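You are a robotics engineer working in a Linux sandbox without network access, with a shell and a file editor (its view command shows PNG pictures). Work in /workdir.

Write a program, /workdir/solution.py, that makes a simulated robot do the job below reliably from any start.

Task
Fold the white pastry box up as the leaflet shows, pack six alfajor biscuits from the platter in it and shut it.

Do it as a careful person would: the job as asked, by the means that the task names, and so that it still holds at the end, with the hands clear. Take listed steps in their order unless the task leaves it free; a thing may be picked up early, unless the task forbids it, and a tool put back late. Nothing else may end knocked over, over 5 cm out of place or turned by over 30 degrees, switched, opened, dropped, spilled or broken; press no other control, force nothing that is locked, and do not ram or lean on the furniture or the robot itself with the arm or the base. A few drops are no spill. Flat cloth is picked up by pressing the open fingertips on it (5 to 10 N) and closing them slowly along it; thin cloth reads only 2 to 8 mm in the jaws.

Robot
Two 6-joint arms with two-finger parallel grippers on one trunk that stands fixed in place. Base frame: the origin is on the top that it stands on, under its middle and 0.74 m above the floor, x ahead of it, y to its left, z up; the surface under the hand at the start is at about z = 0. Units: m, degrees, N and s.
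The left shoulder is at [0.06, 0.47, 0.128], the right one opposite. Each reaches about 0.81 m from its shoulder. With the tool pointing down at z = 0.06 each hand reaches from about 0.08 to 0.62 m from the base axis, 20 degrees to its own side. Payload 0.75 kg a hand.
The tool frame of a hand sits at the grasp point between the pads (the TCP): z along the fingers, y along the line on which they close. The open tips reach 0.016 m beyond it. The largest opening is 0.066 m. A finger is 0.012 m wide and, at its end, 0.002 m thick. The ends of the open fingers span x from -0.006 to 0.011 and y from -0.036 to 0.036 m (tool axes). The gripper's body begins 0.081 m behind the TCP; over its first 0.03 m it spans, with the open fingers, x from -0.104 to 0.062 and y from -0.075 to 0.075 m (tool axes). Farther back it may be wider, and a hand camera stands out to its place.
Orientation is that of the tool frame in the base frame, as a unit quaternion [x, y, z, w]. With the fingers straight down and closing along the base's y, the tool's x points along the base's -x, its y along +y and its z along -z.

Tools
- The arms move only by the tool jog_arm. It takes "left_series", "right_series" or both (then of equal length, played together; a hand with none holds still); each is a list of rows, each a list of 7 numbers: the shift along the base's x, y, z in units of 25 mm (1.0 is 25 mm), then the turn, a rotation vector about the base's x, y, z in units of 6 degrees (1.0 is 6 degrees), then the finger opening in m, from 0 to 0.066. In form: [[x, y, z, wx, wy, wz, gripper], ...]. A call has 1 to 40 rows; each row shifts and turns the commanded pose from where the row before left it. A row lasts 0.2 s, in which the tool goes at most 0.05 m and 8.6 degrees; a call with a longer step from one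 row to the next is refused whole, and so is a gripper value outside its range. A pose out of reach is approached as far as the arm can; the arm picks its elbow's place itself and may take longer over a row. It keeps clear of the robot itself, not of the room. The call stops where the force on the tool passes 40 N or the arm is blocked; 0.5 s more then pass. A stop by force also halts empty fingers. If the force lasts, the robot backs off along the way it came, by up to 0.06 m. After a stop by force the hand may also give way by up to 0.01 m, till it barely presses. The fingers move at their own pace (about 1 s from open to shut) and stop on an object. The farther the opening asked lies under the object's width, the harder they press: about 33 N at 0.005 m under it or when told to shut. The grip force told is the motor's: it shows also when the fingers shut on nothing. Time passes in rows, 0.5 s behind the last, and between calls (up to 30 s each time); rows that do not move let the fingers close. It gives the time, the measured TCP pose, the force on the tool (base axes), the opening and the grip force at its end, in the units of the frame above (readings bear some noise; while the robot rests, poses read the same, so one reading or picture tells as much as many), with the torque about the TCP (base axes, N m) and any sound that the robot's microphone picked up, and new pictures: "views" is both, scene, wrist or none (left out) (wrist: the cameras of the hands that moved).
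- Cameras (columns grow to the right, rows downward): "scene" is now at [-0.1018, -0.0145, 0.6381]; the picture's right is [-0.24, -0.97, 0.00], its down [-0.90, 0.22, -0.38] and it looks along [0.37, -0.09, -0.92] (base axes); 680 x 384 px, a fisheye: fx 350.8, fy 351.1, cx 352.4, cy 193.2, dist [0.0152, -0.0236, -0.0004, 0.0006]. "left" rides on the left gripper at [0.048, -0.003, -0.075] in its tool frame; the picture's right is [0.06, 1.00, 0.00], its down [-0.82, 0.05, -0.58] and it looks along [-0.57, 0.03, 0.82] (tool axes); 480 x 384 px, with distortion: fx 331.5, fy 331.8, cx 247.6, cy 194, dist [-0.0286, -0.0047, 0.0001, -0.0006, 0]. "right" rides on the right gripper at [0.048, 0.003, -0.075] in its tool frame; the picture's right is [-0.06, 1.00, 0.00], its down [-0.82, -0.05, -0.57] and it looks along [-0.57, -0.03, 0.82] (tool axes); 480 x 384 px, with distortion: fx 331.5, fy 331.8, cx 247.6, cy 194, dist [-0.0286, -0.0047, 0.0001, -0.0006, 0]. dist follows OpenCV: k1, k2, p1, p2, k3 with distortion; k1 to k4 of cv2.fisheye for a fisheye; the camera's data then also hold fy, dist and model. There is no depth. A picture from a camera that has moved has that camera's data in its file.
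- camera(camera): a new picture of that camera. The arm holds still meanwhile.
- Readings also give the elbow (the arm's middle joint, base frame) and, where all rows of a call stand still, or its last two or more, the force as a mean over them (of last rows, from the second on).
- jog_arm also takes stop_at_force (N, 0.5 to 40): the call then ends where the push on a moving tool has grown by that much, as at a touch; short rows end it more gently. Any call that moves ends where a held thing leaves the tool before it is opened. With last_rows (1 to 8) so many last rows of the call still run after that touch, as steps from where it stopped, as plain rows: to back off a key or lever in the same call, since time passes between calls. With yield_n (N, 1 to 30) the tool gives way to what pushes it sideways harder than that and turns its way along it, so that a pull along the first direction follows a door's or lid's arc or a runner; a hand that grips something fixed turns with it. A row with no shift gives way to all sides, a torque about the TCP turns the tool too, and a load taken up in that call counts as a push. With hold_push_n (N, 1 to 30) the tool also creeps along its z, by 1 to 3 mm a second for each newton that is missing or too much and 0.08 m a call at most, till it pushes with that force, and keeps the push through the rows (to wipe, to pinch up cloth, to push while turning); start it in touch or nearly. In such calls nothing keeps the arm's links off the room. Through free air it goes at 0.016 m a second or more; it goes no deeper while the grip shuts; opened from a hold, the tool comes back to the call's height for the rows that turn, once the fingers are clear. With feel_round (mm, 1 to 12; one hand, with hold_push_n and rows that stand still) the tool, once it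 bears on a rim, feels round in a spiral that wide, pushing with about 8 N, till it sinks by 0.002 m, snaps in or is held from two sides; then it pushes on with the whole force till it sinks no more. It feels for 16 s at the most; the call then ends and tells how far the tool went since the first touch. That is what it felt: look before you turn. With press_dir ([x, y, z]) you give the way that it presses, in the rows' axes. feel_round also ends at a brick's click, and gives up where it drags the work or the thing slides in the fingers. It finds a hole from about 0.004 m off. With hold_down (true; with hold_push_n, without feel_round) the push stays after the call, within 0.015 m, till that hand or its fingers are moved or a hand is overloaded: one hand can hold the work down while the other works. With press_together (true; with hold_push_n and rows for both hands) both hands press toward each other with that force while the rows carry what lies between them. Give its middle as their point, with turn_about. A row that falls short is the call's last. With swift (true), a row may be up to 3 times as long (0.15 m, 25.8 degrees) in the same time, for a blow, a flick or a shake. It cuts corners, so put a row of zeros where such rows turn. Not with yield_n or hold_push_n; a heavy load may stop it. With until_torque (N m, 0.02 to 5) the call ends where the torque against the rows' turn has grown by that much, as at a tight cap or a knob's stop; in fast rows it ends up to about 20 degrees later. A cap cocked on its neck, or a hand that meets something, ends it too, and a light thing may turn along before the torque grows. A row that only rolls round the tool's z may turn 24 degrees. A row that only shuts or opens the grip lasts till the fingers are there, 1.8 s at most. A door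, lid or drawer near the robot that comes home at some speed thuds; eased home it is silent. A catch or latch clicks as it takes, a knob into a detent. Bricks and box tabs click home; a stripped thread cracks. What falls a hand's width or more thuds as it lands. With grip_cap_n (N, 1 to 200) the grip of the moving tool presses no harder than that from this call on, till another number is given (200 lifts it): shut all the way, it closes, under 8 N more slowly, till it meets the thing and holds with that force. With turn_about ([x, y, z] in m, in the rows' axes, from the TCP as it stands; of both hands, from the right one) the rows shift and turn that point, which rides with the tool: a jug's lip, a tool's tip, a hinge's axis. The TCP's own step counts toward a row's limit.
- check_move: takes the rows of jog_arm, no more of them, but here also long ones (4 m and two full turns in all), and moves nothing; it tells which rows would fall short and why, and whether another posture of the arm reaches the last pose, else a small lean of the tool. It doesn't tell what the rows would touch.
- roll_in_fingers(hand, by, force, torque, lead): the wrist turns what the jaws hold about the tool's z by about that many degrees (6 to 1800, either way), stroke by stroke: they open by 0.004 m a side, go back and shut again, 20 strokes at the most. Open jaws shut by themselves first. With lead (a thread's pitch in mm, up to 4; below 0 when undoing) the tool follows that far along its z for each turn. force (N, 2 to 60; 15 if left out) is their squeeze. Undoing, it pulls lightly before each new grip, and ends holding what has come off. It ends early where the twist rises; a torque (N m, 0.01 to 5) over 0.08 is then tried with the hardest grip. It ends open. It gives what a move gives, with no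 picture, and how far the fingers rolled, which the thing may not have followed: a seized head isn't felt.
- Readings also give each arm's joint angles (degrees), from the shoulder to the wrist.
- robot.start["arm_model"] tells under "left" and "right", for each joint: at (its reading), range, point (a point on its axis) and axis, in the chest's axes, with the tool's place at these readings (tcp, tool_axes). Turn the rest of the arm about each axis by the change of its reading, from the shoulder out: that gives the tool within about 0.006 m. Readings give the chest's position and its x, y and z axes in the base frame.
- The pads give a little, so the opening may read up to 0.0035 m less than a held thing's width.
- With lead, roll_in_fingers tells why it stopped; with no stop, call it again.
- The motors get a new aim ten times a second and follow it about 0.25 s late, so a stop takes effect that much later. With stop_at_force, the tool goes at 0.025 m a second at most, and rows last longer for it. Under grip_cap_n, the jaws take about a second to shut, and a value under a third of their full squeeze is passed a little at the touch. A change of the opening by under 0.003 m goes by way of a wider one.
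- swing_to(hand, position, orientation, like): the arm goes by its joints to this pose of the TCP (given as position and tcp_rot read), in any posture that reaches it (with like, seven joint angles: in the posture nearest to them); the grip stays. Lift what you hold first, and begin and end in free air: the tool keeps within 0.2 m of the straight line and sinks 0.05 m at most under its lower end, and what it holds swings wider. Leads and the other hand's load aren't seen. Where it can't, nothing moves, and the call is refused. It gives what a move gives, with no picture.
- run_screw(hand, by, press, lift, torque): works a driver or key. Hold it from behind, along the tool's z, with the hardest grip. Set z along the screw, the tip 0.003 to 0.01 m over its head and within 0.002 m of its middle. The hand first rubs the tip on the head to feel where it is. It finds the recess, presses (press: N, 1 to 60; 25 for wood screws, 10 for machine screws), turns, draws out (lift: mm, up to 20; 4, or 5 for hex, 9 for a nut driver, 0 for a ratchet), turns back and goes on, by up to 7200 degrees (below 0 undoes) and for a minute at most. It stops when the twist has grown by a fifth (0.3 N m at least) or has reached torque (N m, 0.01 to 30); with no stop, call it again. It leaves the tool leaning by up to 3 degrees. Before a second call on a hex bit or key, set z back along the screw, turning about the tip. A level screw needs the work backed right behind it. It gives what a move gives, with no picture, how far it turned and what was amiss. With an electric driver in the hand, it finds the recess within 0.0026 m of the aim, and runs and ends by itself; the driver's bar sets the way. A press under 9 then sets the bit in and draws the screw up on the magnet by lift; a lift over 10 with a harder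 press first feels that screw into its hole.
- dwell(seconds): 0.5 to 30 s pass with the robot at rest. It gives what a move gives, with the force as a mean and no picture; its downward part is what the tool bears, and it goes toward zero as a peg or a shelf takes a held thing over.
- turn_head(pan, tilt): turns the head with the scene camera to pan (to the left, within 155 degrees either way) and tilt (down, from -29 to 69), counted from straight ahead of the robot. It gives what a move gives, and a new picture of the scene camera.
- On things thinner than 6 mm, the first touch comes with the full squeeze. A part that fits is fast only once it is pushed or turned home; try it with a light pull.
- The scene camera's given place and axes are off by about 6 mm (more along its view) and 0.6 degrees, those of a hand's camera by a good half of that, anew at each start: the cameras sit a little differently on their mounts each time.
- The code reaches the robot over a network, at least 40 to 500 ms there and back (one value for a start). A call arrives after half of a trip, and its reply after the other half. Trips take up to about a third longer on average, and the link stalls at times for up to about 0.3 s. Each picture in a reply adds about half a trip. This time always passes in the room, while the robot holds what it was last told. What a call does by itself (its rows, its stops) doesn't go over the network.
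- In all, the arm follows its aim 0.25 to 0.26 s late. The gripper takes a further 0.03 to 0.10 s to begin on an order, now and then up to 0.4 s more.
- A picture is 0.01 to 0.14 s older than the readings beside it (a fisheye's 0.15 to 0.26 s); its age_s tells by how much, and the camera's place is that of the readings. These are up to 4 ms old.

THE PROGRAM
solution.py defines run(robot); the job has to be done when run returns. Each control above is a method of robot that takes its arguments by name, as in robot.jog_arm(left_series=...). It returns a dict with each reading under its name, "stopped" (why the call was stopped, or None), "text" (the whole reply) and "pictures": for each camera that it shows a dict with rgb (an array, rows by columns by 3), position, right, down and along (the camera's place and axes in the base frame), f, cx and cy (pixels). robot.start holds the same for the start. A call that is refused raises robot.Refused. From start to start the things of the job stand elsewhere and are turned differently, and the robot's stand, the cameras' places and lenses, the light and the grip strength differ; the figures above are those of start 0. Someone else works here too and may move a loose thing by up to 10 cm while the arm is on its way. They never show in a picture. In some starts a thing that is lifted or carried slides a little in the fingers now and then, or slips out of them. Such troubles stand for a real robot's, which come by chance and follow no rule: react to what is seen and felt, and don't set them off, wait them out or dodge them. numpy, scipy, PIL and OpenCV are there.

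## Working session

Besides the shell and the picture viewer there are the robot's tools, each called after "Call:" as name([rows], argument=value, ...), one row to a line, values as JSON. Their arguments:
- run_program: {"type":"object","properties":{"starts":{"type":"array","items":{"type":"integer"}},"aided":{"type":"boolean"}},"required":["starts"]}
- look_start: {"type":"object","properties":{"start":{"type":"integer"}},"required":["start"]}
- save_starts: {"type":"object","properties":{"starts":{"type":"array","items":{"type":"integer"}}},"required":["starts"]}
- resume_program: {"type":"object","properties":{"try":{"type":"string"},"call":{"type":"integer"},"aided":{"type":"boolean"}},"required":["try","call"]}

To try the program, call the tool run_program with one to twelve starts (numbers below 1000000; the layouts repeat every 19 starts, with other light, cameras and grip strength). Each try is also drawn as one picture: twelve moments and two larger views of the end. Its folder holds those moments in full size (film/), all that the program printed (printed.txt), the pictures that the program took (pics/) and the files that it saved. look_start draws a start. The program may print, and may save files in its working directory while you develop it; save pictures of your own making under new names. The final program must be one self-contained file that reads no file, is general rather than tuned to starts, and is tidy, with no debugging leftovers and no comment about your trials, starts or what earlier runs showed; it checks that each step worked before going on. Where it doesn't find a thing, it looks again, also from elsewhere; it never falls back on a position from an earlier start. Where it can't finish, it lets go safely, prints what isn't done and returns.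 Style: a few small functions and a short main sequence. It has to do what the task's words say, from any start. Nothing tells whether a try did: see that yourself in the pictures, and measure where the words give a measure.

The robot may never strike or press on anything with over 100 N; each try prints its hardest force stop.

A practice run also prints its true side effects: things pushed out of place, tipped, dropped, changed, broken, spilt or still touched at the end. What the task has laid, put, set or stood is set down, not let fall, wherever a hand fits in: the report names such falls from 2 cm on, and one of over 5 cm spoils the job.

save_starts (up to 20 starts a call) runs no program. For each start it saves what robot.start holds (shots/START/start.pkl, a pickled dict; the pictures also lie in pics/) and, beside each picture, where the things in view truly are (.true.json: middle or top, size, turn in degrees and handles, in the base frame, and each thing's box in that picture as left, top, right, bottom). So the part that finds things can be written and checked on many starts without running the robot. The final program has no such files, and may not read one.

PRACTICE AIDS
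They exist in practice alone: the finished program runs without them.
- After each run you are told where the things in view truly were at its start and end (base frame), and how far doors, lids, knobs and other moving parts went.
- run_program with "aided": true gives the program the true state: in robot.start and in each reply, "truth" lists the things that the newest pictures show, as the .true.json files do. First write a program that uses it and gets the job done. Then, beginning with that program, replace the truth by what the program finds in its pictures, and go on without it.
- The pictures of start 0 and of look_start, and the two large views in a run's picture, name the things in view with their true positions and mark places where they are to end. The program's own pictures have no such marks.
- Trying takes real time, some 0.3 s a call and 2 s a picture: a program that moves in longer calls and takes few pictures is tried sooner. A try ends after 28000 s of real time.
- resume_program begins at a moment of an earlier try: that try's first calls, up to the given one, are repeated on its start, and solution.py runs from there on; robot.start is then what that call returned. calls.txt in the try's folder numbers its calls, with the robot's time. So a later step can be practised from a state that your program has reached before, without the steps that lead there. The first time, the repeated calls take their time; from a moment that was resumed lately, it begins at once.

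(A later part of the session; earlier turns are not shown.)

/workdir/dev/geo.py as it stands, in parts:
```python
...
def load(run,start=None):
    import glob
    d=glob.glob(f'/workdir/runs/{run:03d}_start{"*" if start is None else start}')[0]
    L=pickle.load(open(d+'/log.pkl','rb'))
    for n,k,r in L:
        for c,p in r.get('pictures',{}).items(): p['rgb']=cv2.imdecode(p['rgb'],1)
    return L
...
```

```bash
cd /workdir; cat dev/box.py dev/chk.py dev/ops.py dev/e6.py dev/logwrap.py dev/mk.sh dev/show.sh
```

```text
sn=lambda a:np.sin(np.radians(a)); cs=lambda a:np.cos(np.radians(a))
UP=np.array([0,0,1.])
# name: parent, hinge point, outward direction
PANELS={'front wall':(None,(0,-66.5),(0,-1)),'wall top':('front wall',(0,-116.5),(0,-1)),'inner wall':('wall top',(0,-123.4),(0,-1)),
 'back wall':(None,(0,66.8),(0,1)),'lid':('back wall',(0,116.8),(0,1)),'lid flap':('lid',(0,239.3),(0,1))}
for _n,_s in (('left',-1),('right',1)):
    PANELS[_n+' side']=(None,(89*_s,0),(_s,0)); PANELS[_n+' front ear']=(_n+' side',(115*_s,-63.2),(0,-1)); PANELS[_n+' back ear']=(_n+' side',(115*_s,63.2),(0,1))
    PANELS[_n+' lid wing']=('lid',(85*_s,185),(_s,0))
class Box:
    def __init__(s): s.c=np.zeros(3); s.yaw=0.; s.ang=dict.fromkeys(PANELS,0.)
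    @property
    def B(s): return rz(np.radians(s.yaw))
    def W(s,*p): return s.c+s.B@np.array(p,float).ravel()
    def tf(s,n):
        if n is None: return s.B,s.c
        par,h,o=PANELS[n]; R,t=s.tf(par); h=np.array([*h,1.5]); Q=turn(np.cross([*o,0],UP)*np.radians(s.ang[n]))
        return R@Q,t+R@(h-Q@h)
    def truth(s,r):
        T={x['name'][17:]:x for x in r.get('truth',[]) if x['name'].startswith('white pastry box')}
        for n,x in T.items():
            if 'now' in x: s.ang[n]=x['now']
        A=[];Bq=[]; b=Box(); b.ang=s.ang
        if '' in T: A.append([0,0]); Bq.append(T['']['centre'][:2]); s.tilt=T['']['tilt']
        for n,x in T.items():
            if n in PANELS and 'wing' not in n and 'ear' not in n:
                R,t=b.tf(n); A.append((R@[*PANELS[n][1],1.5]+t)[:2]); Bq.append(x['pivot'][:2])
        if len(A)<2: return
        A=np.array(A)@[1,1j]; Bq=np.array(Bq)@[1000,1000j]; a=np.angle(((Bq-Bq.mean())*(A-A.mean()).conj()).sum())
        c=Bq.mean()-A.mean()*np.exp(1j*a); s.c=np.array([c.real,c.imag,0]); s.yaw=np.degrees(a)%360
    def __str__(s):
        ab=lambda n:''.join(w[0] for w in n.split()).upper()
        return f"   B {s.c[0]:.0f} {s.c[1]:.0f} {s.yaw:.1f} "+(f"tilt{s.tilt} " if getattr(s,"tilt",0) else "")+' '.join(f'{ab(n)}={a}' for n,a in s.ang.items() if abs(a)>.6)
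# development only: clearance checks of planned paths
from scipy.spatial import cKDTree
def _bx(x,y,z,st=12):
    g=[np.linspace(a,b,max(2,int(abs(b-a)/st)+2)) for a,b in (x,y,z)]; P=np.stack(np.meshgrid(*g,indexing='ij'),-1).reshape(-1,3)
    return P[(np.isin(P[:,0],x))|(np.isin(P[:,1],y))|(np.isin(P[:,2],z))]
_BODY=np.vstack([_bx((-28,35),(-75,75),(-81,-111)),_bx((-30,30),(-36,36),(-111,-225)),_bx((-104,-28),(-22,22),(-81,-135)),_bx((38,62),(-10,10),(-66,-88))])
def _fing(g):
    o=[]
    for z in np.linspace(16,-80,13):
        f=lambda *v:np.interp(-z,[-16,40,80],v)
        o+=[(x,s*(g/2+y),z) for s in(-1,1) for x in (f(-1.5,-12,-23),f(10,21,33)) for y in (f(0,4.5,9),f(2,18,30))]
    return np.array(o)
def _cloud(a,q,g):
    p,R,P,A=chain(a.side,q); t=np.linspace(0,1,16)[:,None]; d=unit(P[3]-P[2]); u=unit(np.cross(d,[0,0,1])); v=np.cross(d,u)
    arm=np.vstack([P[2]+(P[3]-P[2])*t+30*w for w in (u,-u,v,-v)])
    return np.vstack([_BODY@R.T+p,arm]),_fing(g)@R.T+p
_RECT={None:(-89,89,-66,66),'front wall':(-90,90,-116,-66),'inner wall':(-86,86,-172,-123),'back wall':(-89,89,67,117),'lid':(-85,85,117,239),'lid flap':(-80,80,239,281)}
for _n,_s in (('left',-1),('right',1)):
    _o=lambda a,b:tuple(sorted((a*_s,b*_s)))
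    _RECT.update({_n+' side':(*_o(89,139),-63,63),_n+' front ear':(*_o(92,137),-121,-63),_n+' back ear':(*_o(92,137),63,122),_n+' lid wing':(*_o(85,127),140,225)})
_LIM=np.radians([[-175,175],[-104,70],[-88,88],[-175,175],[-105,126],[-175,175]])
def check(G,paths):
    n=max(map(len,paths.values())); worst={}
    def note(k,v,lim,i):
        if v<lim and v<worst.get(k,(1e9,))[0]: worst[k]=(v,i)
    last={a:a.q for a in (G.L,G.R)}
    for i in range(n):
        C=[]
        for a in (G.L,G.R):
            if a in paths: p,R,g,_=paths[a][min(i,len(paths[a])-1)]; q=ik(a.side,p-R@TIP,R,None)
            else: q,g=a.q,a.g
            b,f=_cloud(a,q,g); C.append(np.vstack([b,f])); k=a.name[0]
            if a not in paths: continue
            note(k+' jump',-np.degrees(abs(q-last[a]).max()),-20,i); last[a]=q
            note(k+' q5',np.degrees(q[4]),10,i)
            m=np.degrees(np.minimum(q-_LIM[:,0],_LIM[:,1]-q)); note(k+f' lim{m.argmin()+1}',m.min(),4,i)
            note(k+' table',b[:,2].min(),20,i)
            note(k+' pole',(np.hypot(b[:,0]+.16*b[:,2],b[:,1])-28).min(),15,i)
            if hasattr(G,'box'):
                for nm,(x0,x1,y0,y1) in _RECT.items():
                    R,t=G.box.tf(nm); l=(b-t)@R; d=np.linalg.norm(l-np.clip(l,[x0,y0,0],[x1,y1,3]),axis=1).min(); note(f'{k} {nm}',d,10,i)
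        note('hands',cKDTree(C[0]).query(C[1])[0].min(),20,i)
    if worst: say('   !!',', '.join(f'{k} {v:.0f}@{i}/{n}' for k,(v,i) in worst.items()))
    return worst
FLIP=np.diag([-1,-1,1])
class Job(Rig):
    def ori(s,d,tilt,y,lump):
        "tool leaning by tilt, pointing along d (box axes), closing along y, camera lump toward lump"
        T=frame(unit([*d,0])*sn(tilt)-UP*cs(tilt),[*y,0])
        return s.box.B@(T if T[:,0]@[*lump,0]<0 else T@FLIP)
    def way(s,a): return 1 if a is s.F else -1
    def hold(s,a,x,y,force=22,lean=25,g=40):
        W=s.box.W; H=s.ori((0,s.way(a)),lean,(1,0),(0,s.way(a)))
        s.go(a,to(W(x,y,85),H,g),to(W(x,y,10),n=4),free=True); s.go(a,to(W(x,y,3),n=2),to(f=(0,0,-force)),tag='hold')
    def up(s,a,z=90):
        p=a.pose()[0]; s.go(a,*([to(n=2)] if a.f.any() else []),to([p[0],p[1],max(z,p[2])]),free=True)
    def away(s,a):
        s.up(a); s.go(a,to(s.box.W(0,-210*s.way(a),120),s.ori((0,s.way(a)),20,(1,0),(0,s.way(a))),40),free=True)
    def outer(s,T,d):
        "offset from the outer fingertip to the middle of the open fingers"
        return T[:,1]*np.sign(T[:,1]@s.box.B@[*d,0])*33
    def peel(s,a,hinge,d,L,P,M,lump,top=55,tilt=12):
        W=s.box.W; T=s.ori(d,tilt,d,lump); o=s.outer(T,d); D=s.box.B@[*d,0]
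        F=lambda r,z:W(*hinge,z)-D*r+o
        s.go(a,to(F(L+7,80),T,66),to(F(L+7,7),n=4),free=True)
        s.go(a,to(F(L+5,0),f=-3*UP,n=2),to(F(L,0),f=-3*UP,n=2),to(f=D*P-UP*3,n=2),tag=f'push {P}')
        s.go(a,*[to(F(L*cs(b),L*sn(b)),f=D*(P*cs(b)+M*sn(b))+UP*(M*cs(b)-P*sn(b))) for b in np.linspace(0,top,7)[1:]],tag='peel')
        s.go(a,to(n=2),to(F(L+10,L*sn(top))),tag='rel')
    def fold(s,a,hinge,d,L,T,tops,F=4,r=38,z0=6,wait=0):
        W=s.box.W; D=s.box.B@[*d,0]
        arc=lambda b,r=r,o=3.5:W(*hinge,1.5+r*sn(b)-o*cs(b))-D*(r*cs(b)+o*sn(b))
        push=lambda b:to(arc(b),f=F*(D*sn(b)+UP*cs(b)))
        s.go(a,to(W(*hinge,75)-D*(L+14),T,0),to(W(*hinge,z0)-D*(L+14),n=4),free=True,tag='behind')
        s.go(a,to(W(*hinge,z0)-D*(L-4)),*[push(b) for b in range(20,91,10)],tag='90')
        for top in tops:
            s.go(a,*[push(b) for b in np.linspace(90,top,6)[1:]],tag=f'{top}')
            if wait: s.robot.dwell(seconds=wait); wait=0
            s.go(a,*[to(arc(b,o=6)) for b in np.linspace(top,45,6)[1:]],tag='back')
        s.up(a)
def setup(robot):
    G=Job(robot); L,R=G.L,G.R; X=G.box=Box(); G.F,G.K=L,R
    R.off=np.radians([-0.67,-0.25,0.56,0.89,0.02,2.36]); L.off=np.radians([0.24,-0.19,-0.36,-1.17,0.41,-1.66])
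    for a in (L,R): a.q=a.qm+a.off
    X.truth(robot.turn_head(pan=-20,tilt=66))
    return G,X,X.W,L,R
def run(robot):
    G,X,W,F,K=setup(robot)
    G.away(F); G.away(K)
    for s,n in ((-1,'left'),(1,'right')):
        G.hold(F,55*s,-30)
        for P in (6,9,12):
            G.peel(K,(115*s,63.2),(0,-1),58.8,P,1.5,(-1,0))
            if X.ang[n+' back ear']>10: break
        T=G.ori((0,-1),50,(0,1),(-1,0)); o=G.outer(T,(0,-1)); D=X.B@[0,-1,0]; I=X.B@[-s,0,0]
        G.go(K,to(W(128*s,135,50)+o,T),to(W(128*s,130,6)+o,n=2),free=True)
        G.go(K,to(W(128*s,120,1.5)+o,n=2),to(W(128*s,75,1.5)+o,f=-2*UP,n=4),tag='funnel')
        G.go(K,to(W(128*s,60,1.5)+o,f=-2*UP+3*D,n=3),tag='under')
        G.go(K,to(W(128*s,48,1.5)+o,f=6*D,n=3),tag='under')
        G.go(K,to(W(126*s,48,18)+o,f=4*D+4*UP+2*I,n=3),tag='raise',views='wrist')
        G.go(K,to(W(135*s,48,6)+o,n=2),to(W(165*s,60,8)+o),to(W(165*s,60,80)+o),tag='out')
        G.away(F); G.hold(F,-35*s,-30)
        if X.ang[n+' side']>5: G.fold(K,(89*s,20),(-s,0),50.4,G.ori((-s,0),20,(1,0),(0,-1)),(135,135,135,145,152) if s<0 else (135,),wait=25 if s<0 else 0)
        G.away(F); G.away(K)
        X.truth(robot.camera(camera='scene')); say(X)

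class _Log:
    def __init__(s,robot):
        s._r=robot; s.start=robot.start; s.Refused=robot.Refused; s.log=[('start',{},robot.start)]
    def __getattr__(s,name):
        f=getattr(s._r,name)
        def g(**k):
            r=f(**k); s.log.append((name,k,r)); return r
        return g
_run=run
def run(robot):
    import pickle, traceback
    w=_Log(robot)
    globals()['_W']=w
    try: _run(w)
    except Exception: traceback.print_exc(file=__import__('sys').stdout)
    finally:
        def slim(r):
            r=dict(r)
            if 'pictures' in r: r['pictures']={c:{**p,'rgb':cv2.imencode('.png',np.ascontiguousarray(p['rgb']))[1]} for c,p in r['pictures'].items()}
            return r
        pickle.dump([(n,k,slim(r)) for n,k,r in w.log],open('log.pkl','wb'))
        if '_TXT' in globals(): open('log.txt','w').write('\n'.join(_TXT)+'\n')
cd /workdir; cat dev/core.py dev/box.py dev/chk.py "$@" dev/logwrap.py > solution.py; python3 -m py_compile solution.py
d=$(ls -dt /workdir/runs/* | head -1); echo $d; cut -c1-${1:-230} $d/log.txt
```

```bash
cd /workdir; ls start0 start0/pics pics view runs shots/12 shots/12/pics; cat dev/geo.py; bash dev/show.sh
```

```text
pics:

runs:
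002_start1
003_start18
004_start18
005_start12
006_start12
007_start1
007_start12
008_start12
009_start12
010_start12
011_start12
012_start12
013_start12
014_start12
015_start12
016_start12
017_start12

shots/12:
pics
start.pkl

shots/12/pics:
000_left.json
000_left.png
000_left.true.json
000_right.json
000_right.png
000_right.true.json
000_scene.json
000_scene.png
000_scene.true.json

start0:
pics

start0/pics:
000_left.json
000_left.png
000_right.json
000_right.png
000_scene.json
000_scene.png

view:
a.png
s18.png
sheet0.png
sheet12.png
sheet18.png
sheet6.png
import numpy as np, cv2, pickle, json
def project(cam,P):
    P=np.asarray(P,float); d=P-np.asarray(cam['position'])
    x,y,z=d@np.asarray(cam['right']),d@np.asarray(cam['down']),d@np.asarray(cam['along'])
    k=cam['dist']
    if cam['model']=='fisheye':
        r=np.hypot(x,y)+1e-12; t=np.arctan2(r,z); s=t*(1+k[0]*t**2+k[1]*t**4+k[2]*t**6+k[3]*t**8)/r
        a,b=x*s,y*s
    else:
        x=x/z;y=y/z; r2=x*x+y*y; s=1+k[0]*r2+k[1]*r2**2+k[4]*r2**3
        a=x*s+2*k[2]*x*y+k[3]*(r2+2*x*x); b=y*s+k[2]*(r2+2*y*y)+2*k[3]*x*y
    return np.stack([cam['f']*a+cam['cx'],cam['fy']*b+cam['cy']],-1)
def truth(s):
    T={}
    for c in ('scene','left','right'):
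        for x in json.load(open(f'shots/{s}/pics/000_{c}.true.json'))['things']: T[x['name']]=x
    return T
def load(run,start=None):
    import glob
    d=glob.glob(f'/workdir/runs/{run:03d}_start{"*" if start is None else start}')[0]
    L=pickle.load(open(d+'/log.pkl','rb'))
    for n,k,r in L:
        for c,p in r.get('pictures',{}).items(): p['rgb']=cv2.imdecode(p['rgb'],1)
    return L
def sheet(ims,cols,path='view/a.png',scale=1,rgb=True):
    ims=[cv2.resize(i,None,fx=scale,fy=scale,interpolation=cv2.INTER_AREA if scale<1 else cv2.INTER_CUBIC) for i in ims]
    h=max(i.shape[0] for i in ims); w=max(i.shape[1] for i in ims)
    ims=[cv2.copyMakeBorder(i,0,h-i.shape[0],0,w-i.shape[1],cv2.BORDER_CONSTANT) for i in ims]
    while len(ims)%cols: ims.append(ims[0]*0)
    o=np.vstack([np.hstack(ims[i:i+cols]) for i in range(0,len(ims),cols)])
    cv2.imwrite(path,o[...,::-1] if rgb else o)
/workdir/runs/017_start12
2 t3  l [284 436 243] e [-0.1 -0.  -0.1] F [ 1 -1  2] g 66.0  B 250 -77 174.2 
3 t8  l [271 132 120] e [ 0.1  1.2 -2.1] F [-6  7 -3] g 39.7  B 250 -77 174.2 
4 t9  r [ 389 -471  187] e [-0.   0.1 -0.4] F [-1  1 -1] g 66.0  B 250 -77 174.2 
5 t14  r [ 229 -286  120] e [-0.2 -0.9 -0.3] F [7 4 3] g 40.6  B 250 -77 174.1 
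6 t17  l [308 -53  10] e [ 0.1 -0.5 -0.6] F [ 2 -3  3] g 39.7  B 250 -77 174.1 
7 t19 hold l [308 -53   3] e [-0.2 -1.7  3.2] F [ 7 -8 27] g 39.7  B 251 -78 174.2 
8 t24  r [ 355 -186   14] e [-0.7 -0.1 -0.3] F [0 2 3] g 64.5  B 251 -78 174.2 
   !! hands 17@3/6
9 t26 push 6 r [ 356 -179    7] e [-0.5 -0.9 -0.3] F [ -7 -10   8] g 65.4  B 251 -78 174.2 
   !! hands 8@5/6
10 t28 peel r [ 359 -154   55] e [ 0.4 -0.7  0. ] F [ -8 -11   6] g 65.1  B 251 -78 174.3 LBE=56.8
   !! hands 8@0/4
11 t30 rel r [ 355 -189   55] e [ 0.2  0.8 -1.3] F [ 7  7 -1] g 64.5  B 251 -78 174.3 LBE=26.1
12 t33  r [ 367 -199   31] e [-0.2  0.  -1.5] F [ 2 -2  4] g 64.5  B 251 -78 174.3 LBE=26.1
13 t35 funnel r [ 373 -144   27] e [ 1.7 -3.4 -1.4] F [-6 -7  6] g 64.2  B 251 -78 174.3 LBE=29.1
14 t36 under r [ 374 -129   27] e [ 2.4 -4.2 -1.4] F [-10 -13   8] g 64.8  B 251 -78 174.3 LS=5.4 LBE=39.9
15 t38 under r [ 375 -117   27] e [ 4.7 -6.3 -0.9] F [-10 -19   6] g 65.7  B 251 -78 174.4 LS=13.8 LBE=37.5
16 t39 raise r [ 374 -117   43] e [ 1.5 -5.  -7.1] F [  1  -8 -12] g 66.0  B 251 -78 174.7 LS=31.9 LBE=38.8
17 t42 out r [ 412 -132  105] e [ 0.7 -0.3 -1. ] F [ 0  0 -4] g 64.5  B 251 -78 174.8 LS=12.9 LBE=26.5
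18 t44  l [308 -53  90] e [-1.7  0.5 -2.7] F [-1  2 -6] g 39.7  B 250 -76 174.9 LS=12.9 LBE=26.5
19 t47  l [269 133 120] e [ 0.4 -2.9  2.5] F [ 5 -8  0] g 39.7  B 250 -76 174.9 LS=12.9 LBE=26.5
20 t50  l [218 -43  10] e [0.7 1.  0.2] F [ 2 -3  4] g 39.7  B 250 -76 174.8 LS=12.9 LBE=26.5
21 t52 hold l [218 -43   3] e [-0.4  0.1  2.5] F [ 2 -3 30] g 39.4  B 250 -77 174.8 LS=12.9 LBE=26.5
22 t58 behind r [ 401 -110    6] e [ 0.5 -0.8 -1.5] F [2 1 2] g 0.0  B 250 -77 174.9 LS=12.8 LBE=26.5
23 t60 90 r [ 341 -105   40] e [ 1.9 -1.2  2.6] F [12  8  2] g 0.0  B 250 -77 174.8 LS=87.0 LBE=26.5
24 t62 135 r [ 313 -103   31] e [15.4 -2.1 10.6] F [22 10  8] g 0.0  B 250 -77 174.6 tilt2 FW=1.9 LS=106.5 LBE=26.4 RFE=1.9
26 t90 back r [ 367 -108   24] e [ 1.3  1.2 -0.5] F [-10 -10  -1] g 0.0  B 249 -77 174.3 FW=1.1 LS=69.7 LFE=-1.4 LBE=20.2 RFE=1.4
27 t92 135 r [ 311 -104   31] e [12.3 -3.1  6.3] F [18  8  5] g 0.0  B 248 -77 174.2 tilt2 FW=2.2 LS=113.9 LFE=-1.9 LBE=20.4 RFE=2.1
28 t94 back r [ 366 -109   24] e [ 0.4  0.7 -0.8] F [-9 -9  1] g 0.0  B 248 -77 174.2 FW=1.1 LS=69.7 LFE=-1.4 LBE=20.0 RFE=1.4
29 t96 135 r [ 311 -104   31] e [12.  -3.   6.7] F [19  9  4] g 0.0  B 248 -77 174.2 tilt2 FW=2.3 LS=114.3 LFE=-1.9 LBE=20.3 RFE=2.2
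30 t98 back r [ 366 -109   24] e [-0.8 -0.1 -0.4] F [-9 -8  0] g 0.0  B 248 -77 174.1 FW=1.1 LS=69.7 LFE=-1.4 LBE=20.0 RFE=1.4
31 t100 145 r [ 305 -103   26] e [ 4.8 -0.1  8.5] F [5 2 2] g 0.0  B 248 -77 174.1 FW=0.9 LS=129.5 LFE=-1.3 RFE=1.2
32 t102 back r [ 365 -109   24] e [ 1.   1.4 -0.9] F [-9 -8  1] g 0.0  B 248 -77 174.2 FW=0.9 LS=72.3 LFE=-1.3 LBE=11.7 RFE=1.2
33 t104 152 r [ 302 -103   22] e [ 6.7 -1.4  5.4] F [13  7  5] g 0.0  B 247 -77 174.0 FW=1.0 LS=136.8 LFE=-3.6 LBE=-2.8 RFE=1.4
34 t106 back r [ 365 -109   24] e [-0.3 -0.4 -0.9] F [-8 -8  0] g 0.0  B 247 -77 174.1 FW=0.9 LS=75.7 LFE=-1.1 LBE=6.8 RFE=1.4
35 t108  r [ 365 -109   90] e [ 0.5  0.2 -1.6] F [-1  0 -6] g 0.0  B 247 -77 174.0 FW=0.9 LS=75.6 LFE=-1.1 LBE=6.8 RFE=1.4
36 t110  l [218 -43  90] e [-3.6  0.4 -3. ] F [-1  2 -6] g 39.7  B 248 -76 174.2 FW=0.8 LS=75.6 LFE=-1.1 LBE=6.8 RFE=1.3
37 t113  l [269 133 120] e [ 2.2 -0.5  3.1] F [ 6 -9  0] g 39.7  B 248 -76 174.2 FW=0.8 LS=75.6 LFE=-1.1 LBE=6.8 RFE=1.3
38 t114  r [ 365 -109   90] e [1.2 0.6 2.5] F [ 1  2 -4] g 0.0  B 248 -76 174.2 FW=0.8 LS=75.6 LFE=-1.1 LBE=6.8 RFE=1.3
39 t117  r [ 226 -285  120] e [-0.1  1.2  0.7] F [4 4 2] g 40.3  B 248 -76 174.1 FW=0.8 LS=75.6 LFE=-1.1 LBE=6.8 RFE=1.3
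   B 248 -76 174.1 FW=0.8 LS=75.6 LFE=-1.1 LBE=6.8 RFE=1.3
41 t121  l [196 -40  10] e [0.4 1.5 0.3] F [ 1 -3  3] g 39.7  B 248 -76 174.1 FW=0.8 LS=75.6 LFE=-1.1 LBE=6.8 RFE=1.3
42 t122 hold l [196 -40   3] e [-0.2 -0.5  2.4] F [ 2 -5 26] g 39.4  B 248 -77 174.0 FW=0.8 LS=75.6 LFE=-1.1 LBE=6.8 RFE=1.3
   !! hands 20@19/21
43 t128  r [ 123 -162   14] e [-1.1 -1.7 -0.6] F [2 2 4] g 63.9  B 248 -77 174.0 FW=0.8 LS=75.6 LFE=-1.1 LBE=6.8 RFE=1.3
   !! hands 16@3/6
44 t130 push 6 r [ 124 -154    7] e [-1.  -0.5  0.9] F [  0 -14  12] g 65.1  B 248 -77 174.0 FW=0.8 LS=75.6 LFE=-1.1 LBE=6.8 RFE=1.3
   !! hands 6@5/6
45 t132 peel r [ 127 -130   55] e [-0.5 -0.   0.9] F [ -3 -14   8] g 65.1  B 248 -77 174.0 FW=0.8 LS=75.6 LFE=-1.1 LBE=6.8 RFE=1.3 RBE=56.4
   !! hands 6@0/4
46 t134 rel r [ 123 -164   55] e [-1.2  0.6 -0.9] F [0 8 0] g 63.9  B 248 -77 174.0 FW=0.8 LS=75.6 LFE=-1.1 LBE=6.8 RFE=1.3 RBE=26.0
   !! r jump -62@6/9, r q5 8@5/9
47 t137  r [ 109 -172   31] e [-0.8 -0.2 -1.4] F [0 1 6] g 63.9  B 248 -77 174.0 FW=0.8 LS=75.6 LFE=-1.1 LBE=6.8 RFE=1.3 RBE=26.0
48 t139 funnel r [ 112 -160   27] e [0. 0. 0.] F [ 2  2 -6] g 63.2 stopped in row 5 (right hand): the force on the tool passed its limit at 40 N (the readings are from after the stop); the commanded pose is now the measured one B 
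49 t140 under r [ 117 -102   27] e [-0.5 -1.6  0.9] F [ -2 -19  12] g 66.0  B 247 -78 172.9 FW=0.7 LS=75.6 LFE=-1.1 LBE=6.8 RS=4.5 RFE=1.3 RBE=39.4
50 t142 under r [117 -89  27] e [-0.8  1.2  1.4] F [ -2 -12   3] g 66.0  B 247 -76 169.3 tilt2 FW=2.1 BW=-1.6 LS=75.6 LFE=-1.1 LBE=6.8 RS=7.1 RFE=1.6 RBE=35.6
51 t143 raise r [117 -79  43] e [-0.2 -3.6 -6.5] F [ -1  -9 -16] g 66.0  B 247 -75 168.5 tilt4 FW=2.2 WT=2.0 BW=-1.6 LS=75.6 LFE=-1.1 LBE=6.8 RS=12.9 RFE=1.6 RBE=38.0
   !! r lim4 -1@2/7, r jump -351@2/7, r q5 4@6/7, r lim6 2@6/7
52 t145 out r [101 -74  34] e [0. 0. 0.] F [2 4 0] g 66.0 ['right hand out of reach, approached as far as the arm can'] B 239 -81 160.9 tilt4 FW=2.1 WT=1.8 BW=-1.9 LS=75.6 LFE=-1.1 LBE=6.8 RS=3.9 RFE=1.9 RBE=34.8
53 t147  l [196 -40  90] e [  4.7 -20.5  37.7] F [-1  1 -5] g 39.7  B 240 -83 159.9 tilt3 FW=1.5 WT=1.3 BW=-1.9 LS=75.2 LFE=-1.1 LBE=6.8 RS=1.5 RFE=1.3 RBE=36.8
54 t150  l [312 114 120] e [2.9 2.3 3.4] F [-1 -1 -7] g 39.7  B 240 -83 159.9 tilt3 FW=1.5 WT=1.3 BW=-1.9 LS=75.2 LFE=-1.1 LBE=6.8 RS=1.5 RFE=1.3 RBE=36.6
55 t153  l [283 -67  10] e [1.  1.2 1.4] F [ 3 -3  4] g 39.7  B 240 -83 159.8 tilt3 FW=1.5 WT=1.3 BW=-1.9 LS=75.2 LFE=-1.1 LBE=6.8 RS=1.5 RFE=1.3 RBE=36.6
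56 t155 hold l [283 -67   3] e [ 1.5 -0.4  3.5] F [ 8 -7 31] g 39.7  B 240 -84 159.3 tilt1 FW=2.0 WT=1.3 BW=-1.8 LS=75.2 LFE=-1.0 LBE=6.8 RS=14.7 RFE=1.3 RBE=42.1
   !! r jump -72@2/23, r q5 4@2/23, r pole -25@22/23
57 t157 behind r [ 95 -73  34] e [0. 0. 0.] F [-3 -4 -6] g 53.6 ['right hand out of reach, approached as far as the arm can'] B 239 -82 157.7 tilt1 FW=1.6 WT=1.3 BW=-0.8 LS=75.2 LFE=-1.0 LBE=6.8 RS=26.4 RFE=1.3 RBE=67.1
   !! r jump -24@0/10, r q5 6@0/10, r right back ear 3@1/10, hands 4@8/10
```

Call:
look_start(start=12)

```text
time: 0.0
left_position: [0.2894, 0.4392, 0.2567]
left_tcp_rot: [0.0, 1.0, 0.002, -0.004]
left_wrist_force: [-0.9, -0.6, 0.9]
left_wrist_torque: [0.01, -0.03, -0.01]
left_grip_width: 0.066
left_grip_force: 0.0
left_joint angles: [7.7, -23.5, 0.0, 107.9, -0.1, 96.2, 7.7]
left_elbow: [-0.0048, 0.479, 0.4269]
right_position: [0.3963, -0.4702, 0.2047]
right_tcp_rot: [-0.001, 1.0, -0.001, -0.004]
right_wrist_force: [-0.4, -0.1, 0.1]
right_wrist_torque: [0.04, -0.04, 0.02]
right_grip_width: 0.066
right_grip_force: 0.0
right_joint angles: [0.0, -3.8, 0.0, 99.0, -0.1, 85.4, -0.2]
right_elbow: [0.0989, -0.4702, 0.4309]
chest position: [-0.0, -0.0, 0.128]
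chest axes: [[1.0, 0.0, 0.0], [0.0, 1.0, 0.0], [0.0, 0.0, 1.0]]
head pan, tilt: [23.6, 68.8]
pictures: runs/018_start12/pics/000_scene.png, runs/018_start12/pics/000_right.png, runs/018_start12/pics/000_left.png
```

View /workdir/runs/018_start12/pics/000_scene.png

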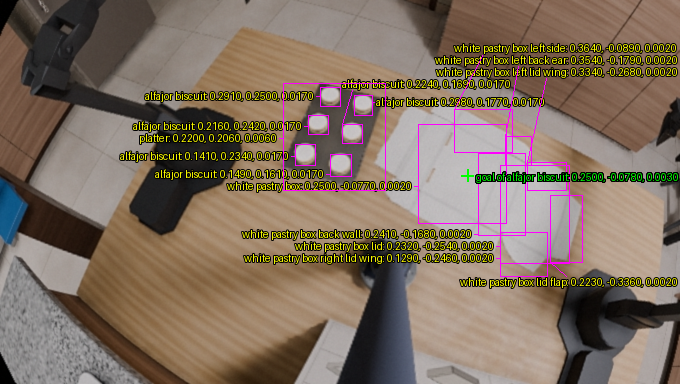

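```bash
cd /workdir; ls runs/017_start12 runs/017_start12/film; cat shots/12/pics/000_scene.true.json | python3 -c "
import json,sys
d=json.load(sys.stdin)
for k,v in d.items():
    if k!='things': print(k,v)
for t in d['things']: print(t)
"
```

```text
runs/017_start12:
calls.txt
film
film.png
log.pkl
log.txt
pics
printed.txt
solution.py

runs/017_start12/film:
00_0s.png
01_8s.png
02_19s.png
03_30s.png
04_42s.png
05_52s.png
06_88s.png
07_100s.png
08_113s.png
09_128s.png
10_145s.png
11_157s.png
time_s 0.0
{'name': 'white pastry box', 'centre': [0.25, -0.077, 0.002], 'size': [0.178, 0.133, 0.003], 'yaw': 174.0, 'tilt': 0, 'foot_top_z': [0.0, 0.003], 'box': [418, 124, 506, 223]}
{'name': 'alfajor biscuit', 'centre': [0.224, 0.169, 0.017], 'size': [0.041, 0.041, 0.018], 'yaw': 106.0, 'tilt': 0, 'foot_top_z': [0.008, 0.026], 'box': [342, 124, 362, 143]}
{'name': 'white pastry box inside', 'top': [0.25, -0.078, 0.003], 'size': [0.151, 0.096], 'yaw': 174.0}
{'name': 'alfajor biscuit', 'centre': [0.141, 0.234, 0.017], 'size': [0.041, 0.041, 0.018], 'yaw': -104.0, 'tilt': 0, 'foot_top_z': [0.008, 0.026], 'box': [295, 144, 315, 165]}
{'name': 'alfajor biscuit', 'centre': [0.149, 0.161, 0.017], 'size': [0.041, 0.041, 0.018], 'yaw': -154.0, 'tilt': 0, 'foot_top_z': [0.008, 0.026], 'box': [330, 154, 351, 176]}
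{'name': 'alfajor biscuit', 'centre': [0.298, 0.177, 0.017], 'size': [0.041, 0.041, 0.018], 'yaw': 6.0, 'tilt': 0, 'foot_top_z': [0.008, 0.026], 'box': [354, 95, 372, 115]}
{'name': 'alfajor biscuit', 'centre': [0.291, 0.25, 0.017], 'size': [0.041, 0.041, 0.018], 'yaw': 56.0, 'tilt': 0, 'foot_top_z': [0.008, 0.026], 'box': [320, 87, 340, 106]}
{'name': 'alfajor biscuit', 'centre': [0.216, 0.242, 0.017], 'size': [0.041, 0.041, 0.018], 'yaw': 156.0, 'tilt': 0, 'foot_top_z': [0.008, 0.026], 'box': [308, 115, 328, 134]}
{'name': 'white pastry box left lid wing', 'centre': [0.334, -0.268, 0.002], 'handles': [[0.348, -0.281, 0.002]], 'moves': 'turns', 'axis': [-0.1, -0.99, 0.0], 'pivot': [0.316, -0.263, 0.002], 'now': 0.0, 'shut_open': [90.0, 0.0], 'box': [527, 162, 566, 190]}
{'name': 'white pastry box lid flap', 'centre': [0.223, -0.336, 0.002], 'handles': [[0.222, -0.349, 0.002]], 'moves': 'turns', 'axis': [-0.99, 0.1, 0.0], 'pivot': [0.226, -0.315, 0.002], 'now': 0.0, 'shut_open': [90.0, 0.0], 'box': [550, 195, 582, 262]}
{'name': 'white pastry box lid', 'centre': [0.232, -0.254, 0.002], 'moves': 'turns', 'axis': [-0.99, 0.1, 0.0], 'pivot': [0.238, -0.193, 0.002], 'now': -0.0, 'shut_open': [90.0, 0.0], 'box': [500, 165, 569, 263]}
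{'name': 'platter', 'centre': [0.22, 0.206, 0.006], 'size': [0.15, 0.225, 0.011], 'yaw': 96.0, 'tilt': 0, 'foot_top_z': [0.0, 0.011], 'box': [283, 83, 385, 190]}
{'name': 'white pastry box left back ear', 'centre': [0.354, -0.179, 0.002], 'handles': [[0.342, -0.2, 0.002]], 'moves': 'turns', 'axis': [-0.99, 0.1, 0.0], 'pivot': [0.358, -0.151, 0.002], 'now': 0.0, 'shut_open': [90.0, 0.0], 'box': [505, 136, 531, 165]}
{'name': 'white pastry box back wall', 'centre': [0.241, -0.168, 0.002], 'moves': 'turns', 'axis': [-0.99, 0.1, 0.0], 'pivot': [0.243, -0.143, 0.002], 'now': -0.0, 'shut_open': [90.0, 0.0], 'box': [478, 153, 525, 235]}
{'name': 'white pastry box right lid wing', 'centre': [0.129, -0.246, 0.002], 'handles': [[0.113, -0.257, 0.002]], 'moves': 'turns', 'axis': [0.1, 0.99, 0.0], 'pivot': [0.148, -0.245, 0.002], 'now': 0.0, 'shut_open': [90.0, 0.0], 'box': [500, 232, 547, 276]}
{'name': 'white pastry box left side', 'centre': [0.364, -0.089, 0.002], 'moves': 'turns', 'axis': [-0.1, -0.99, 0.0], 'pivot': [0.339, -0.086, 0.002], 'now': -0.0, 'shut_open': [90.0, 0.0], 'box': [454, 109, 512, 152]}
```

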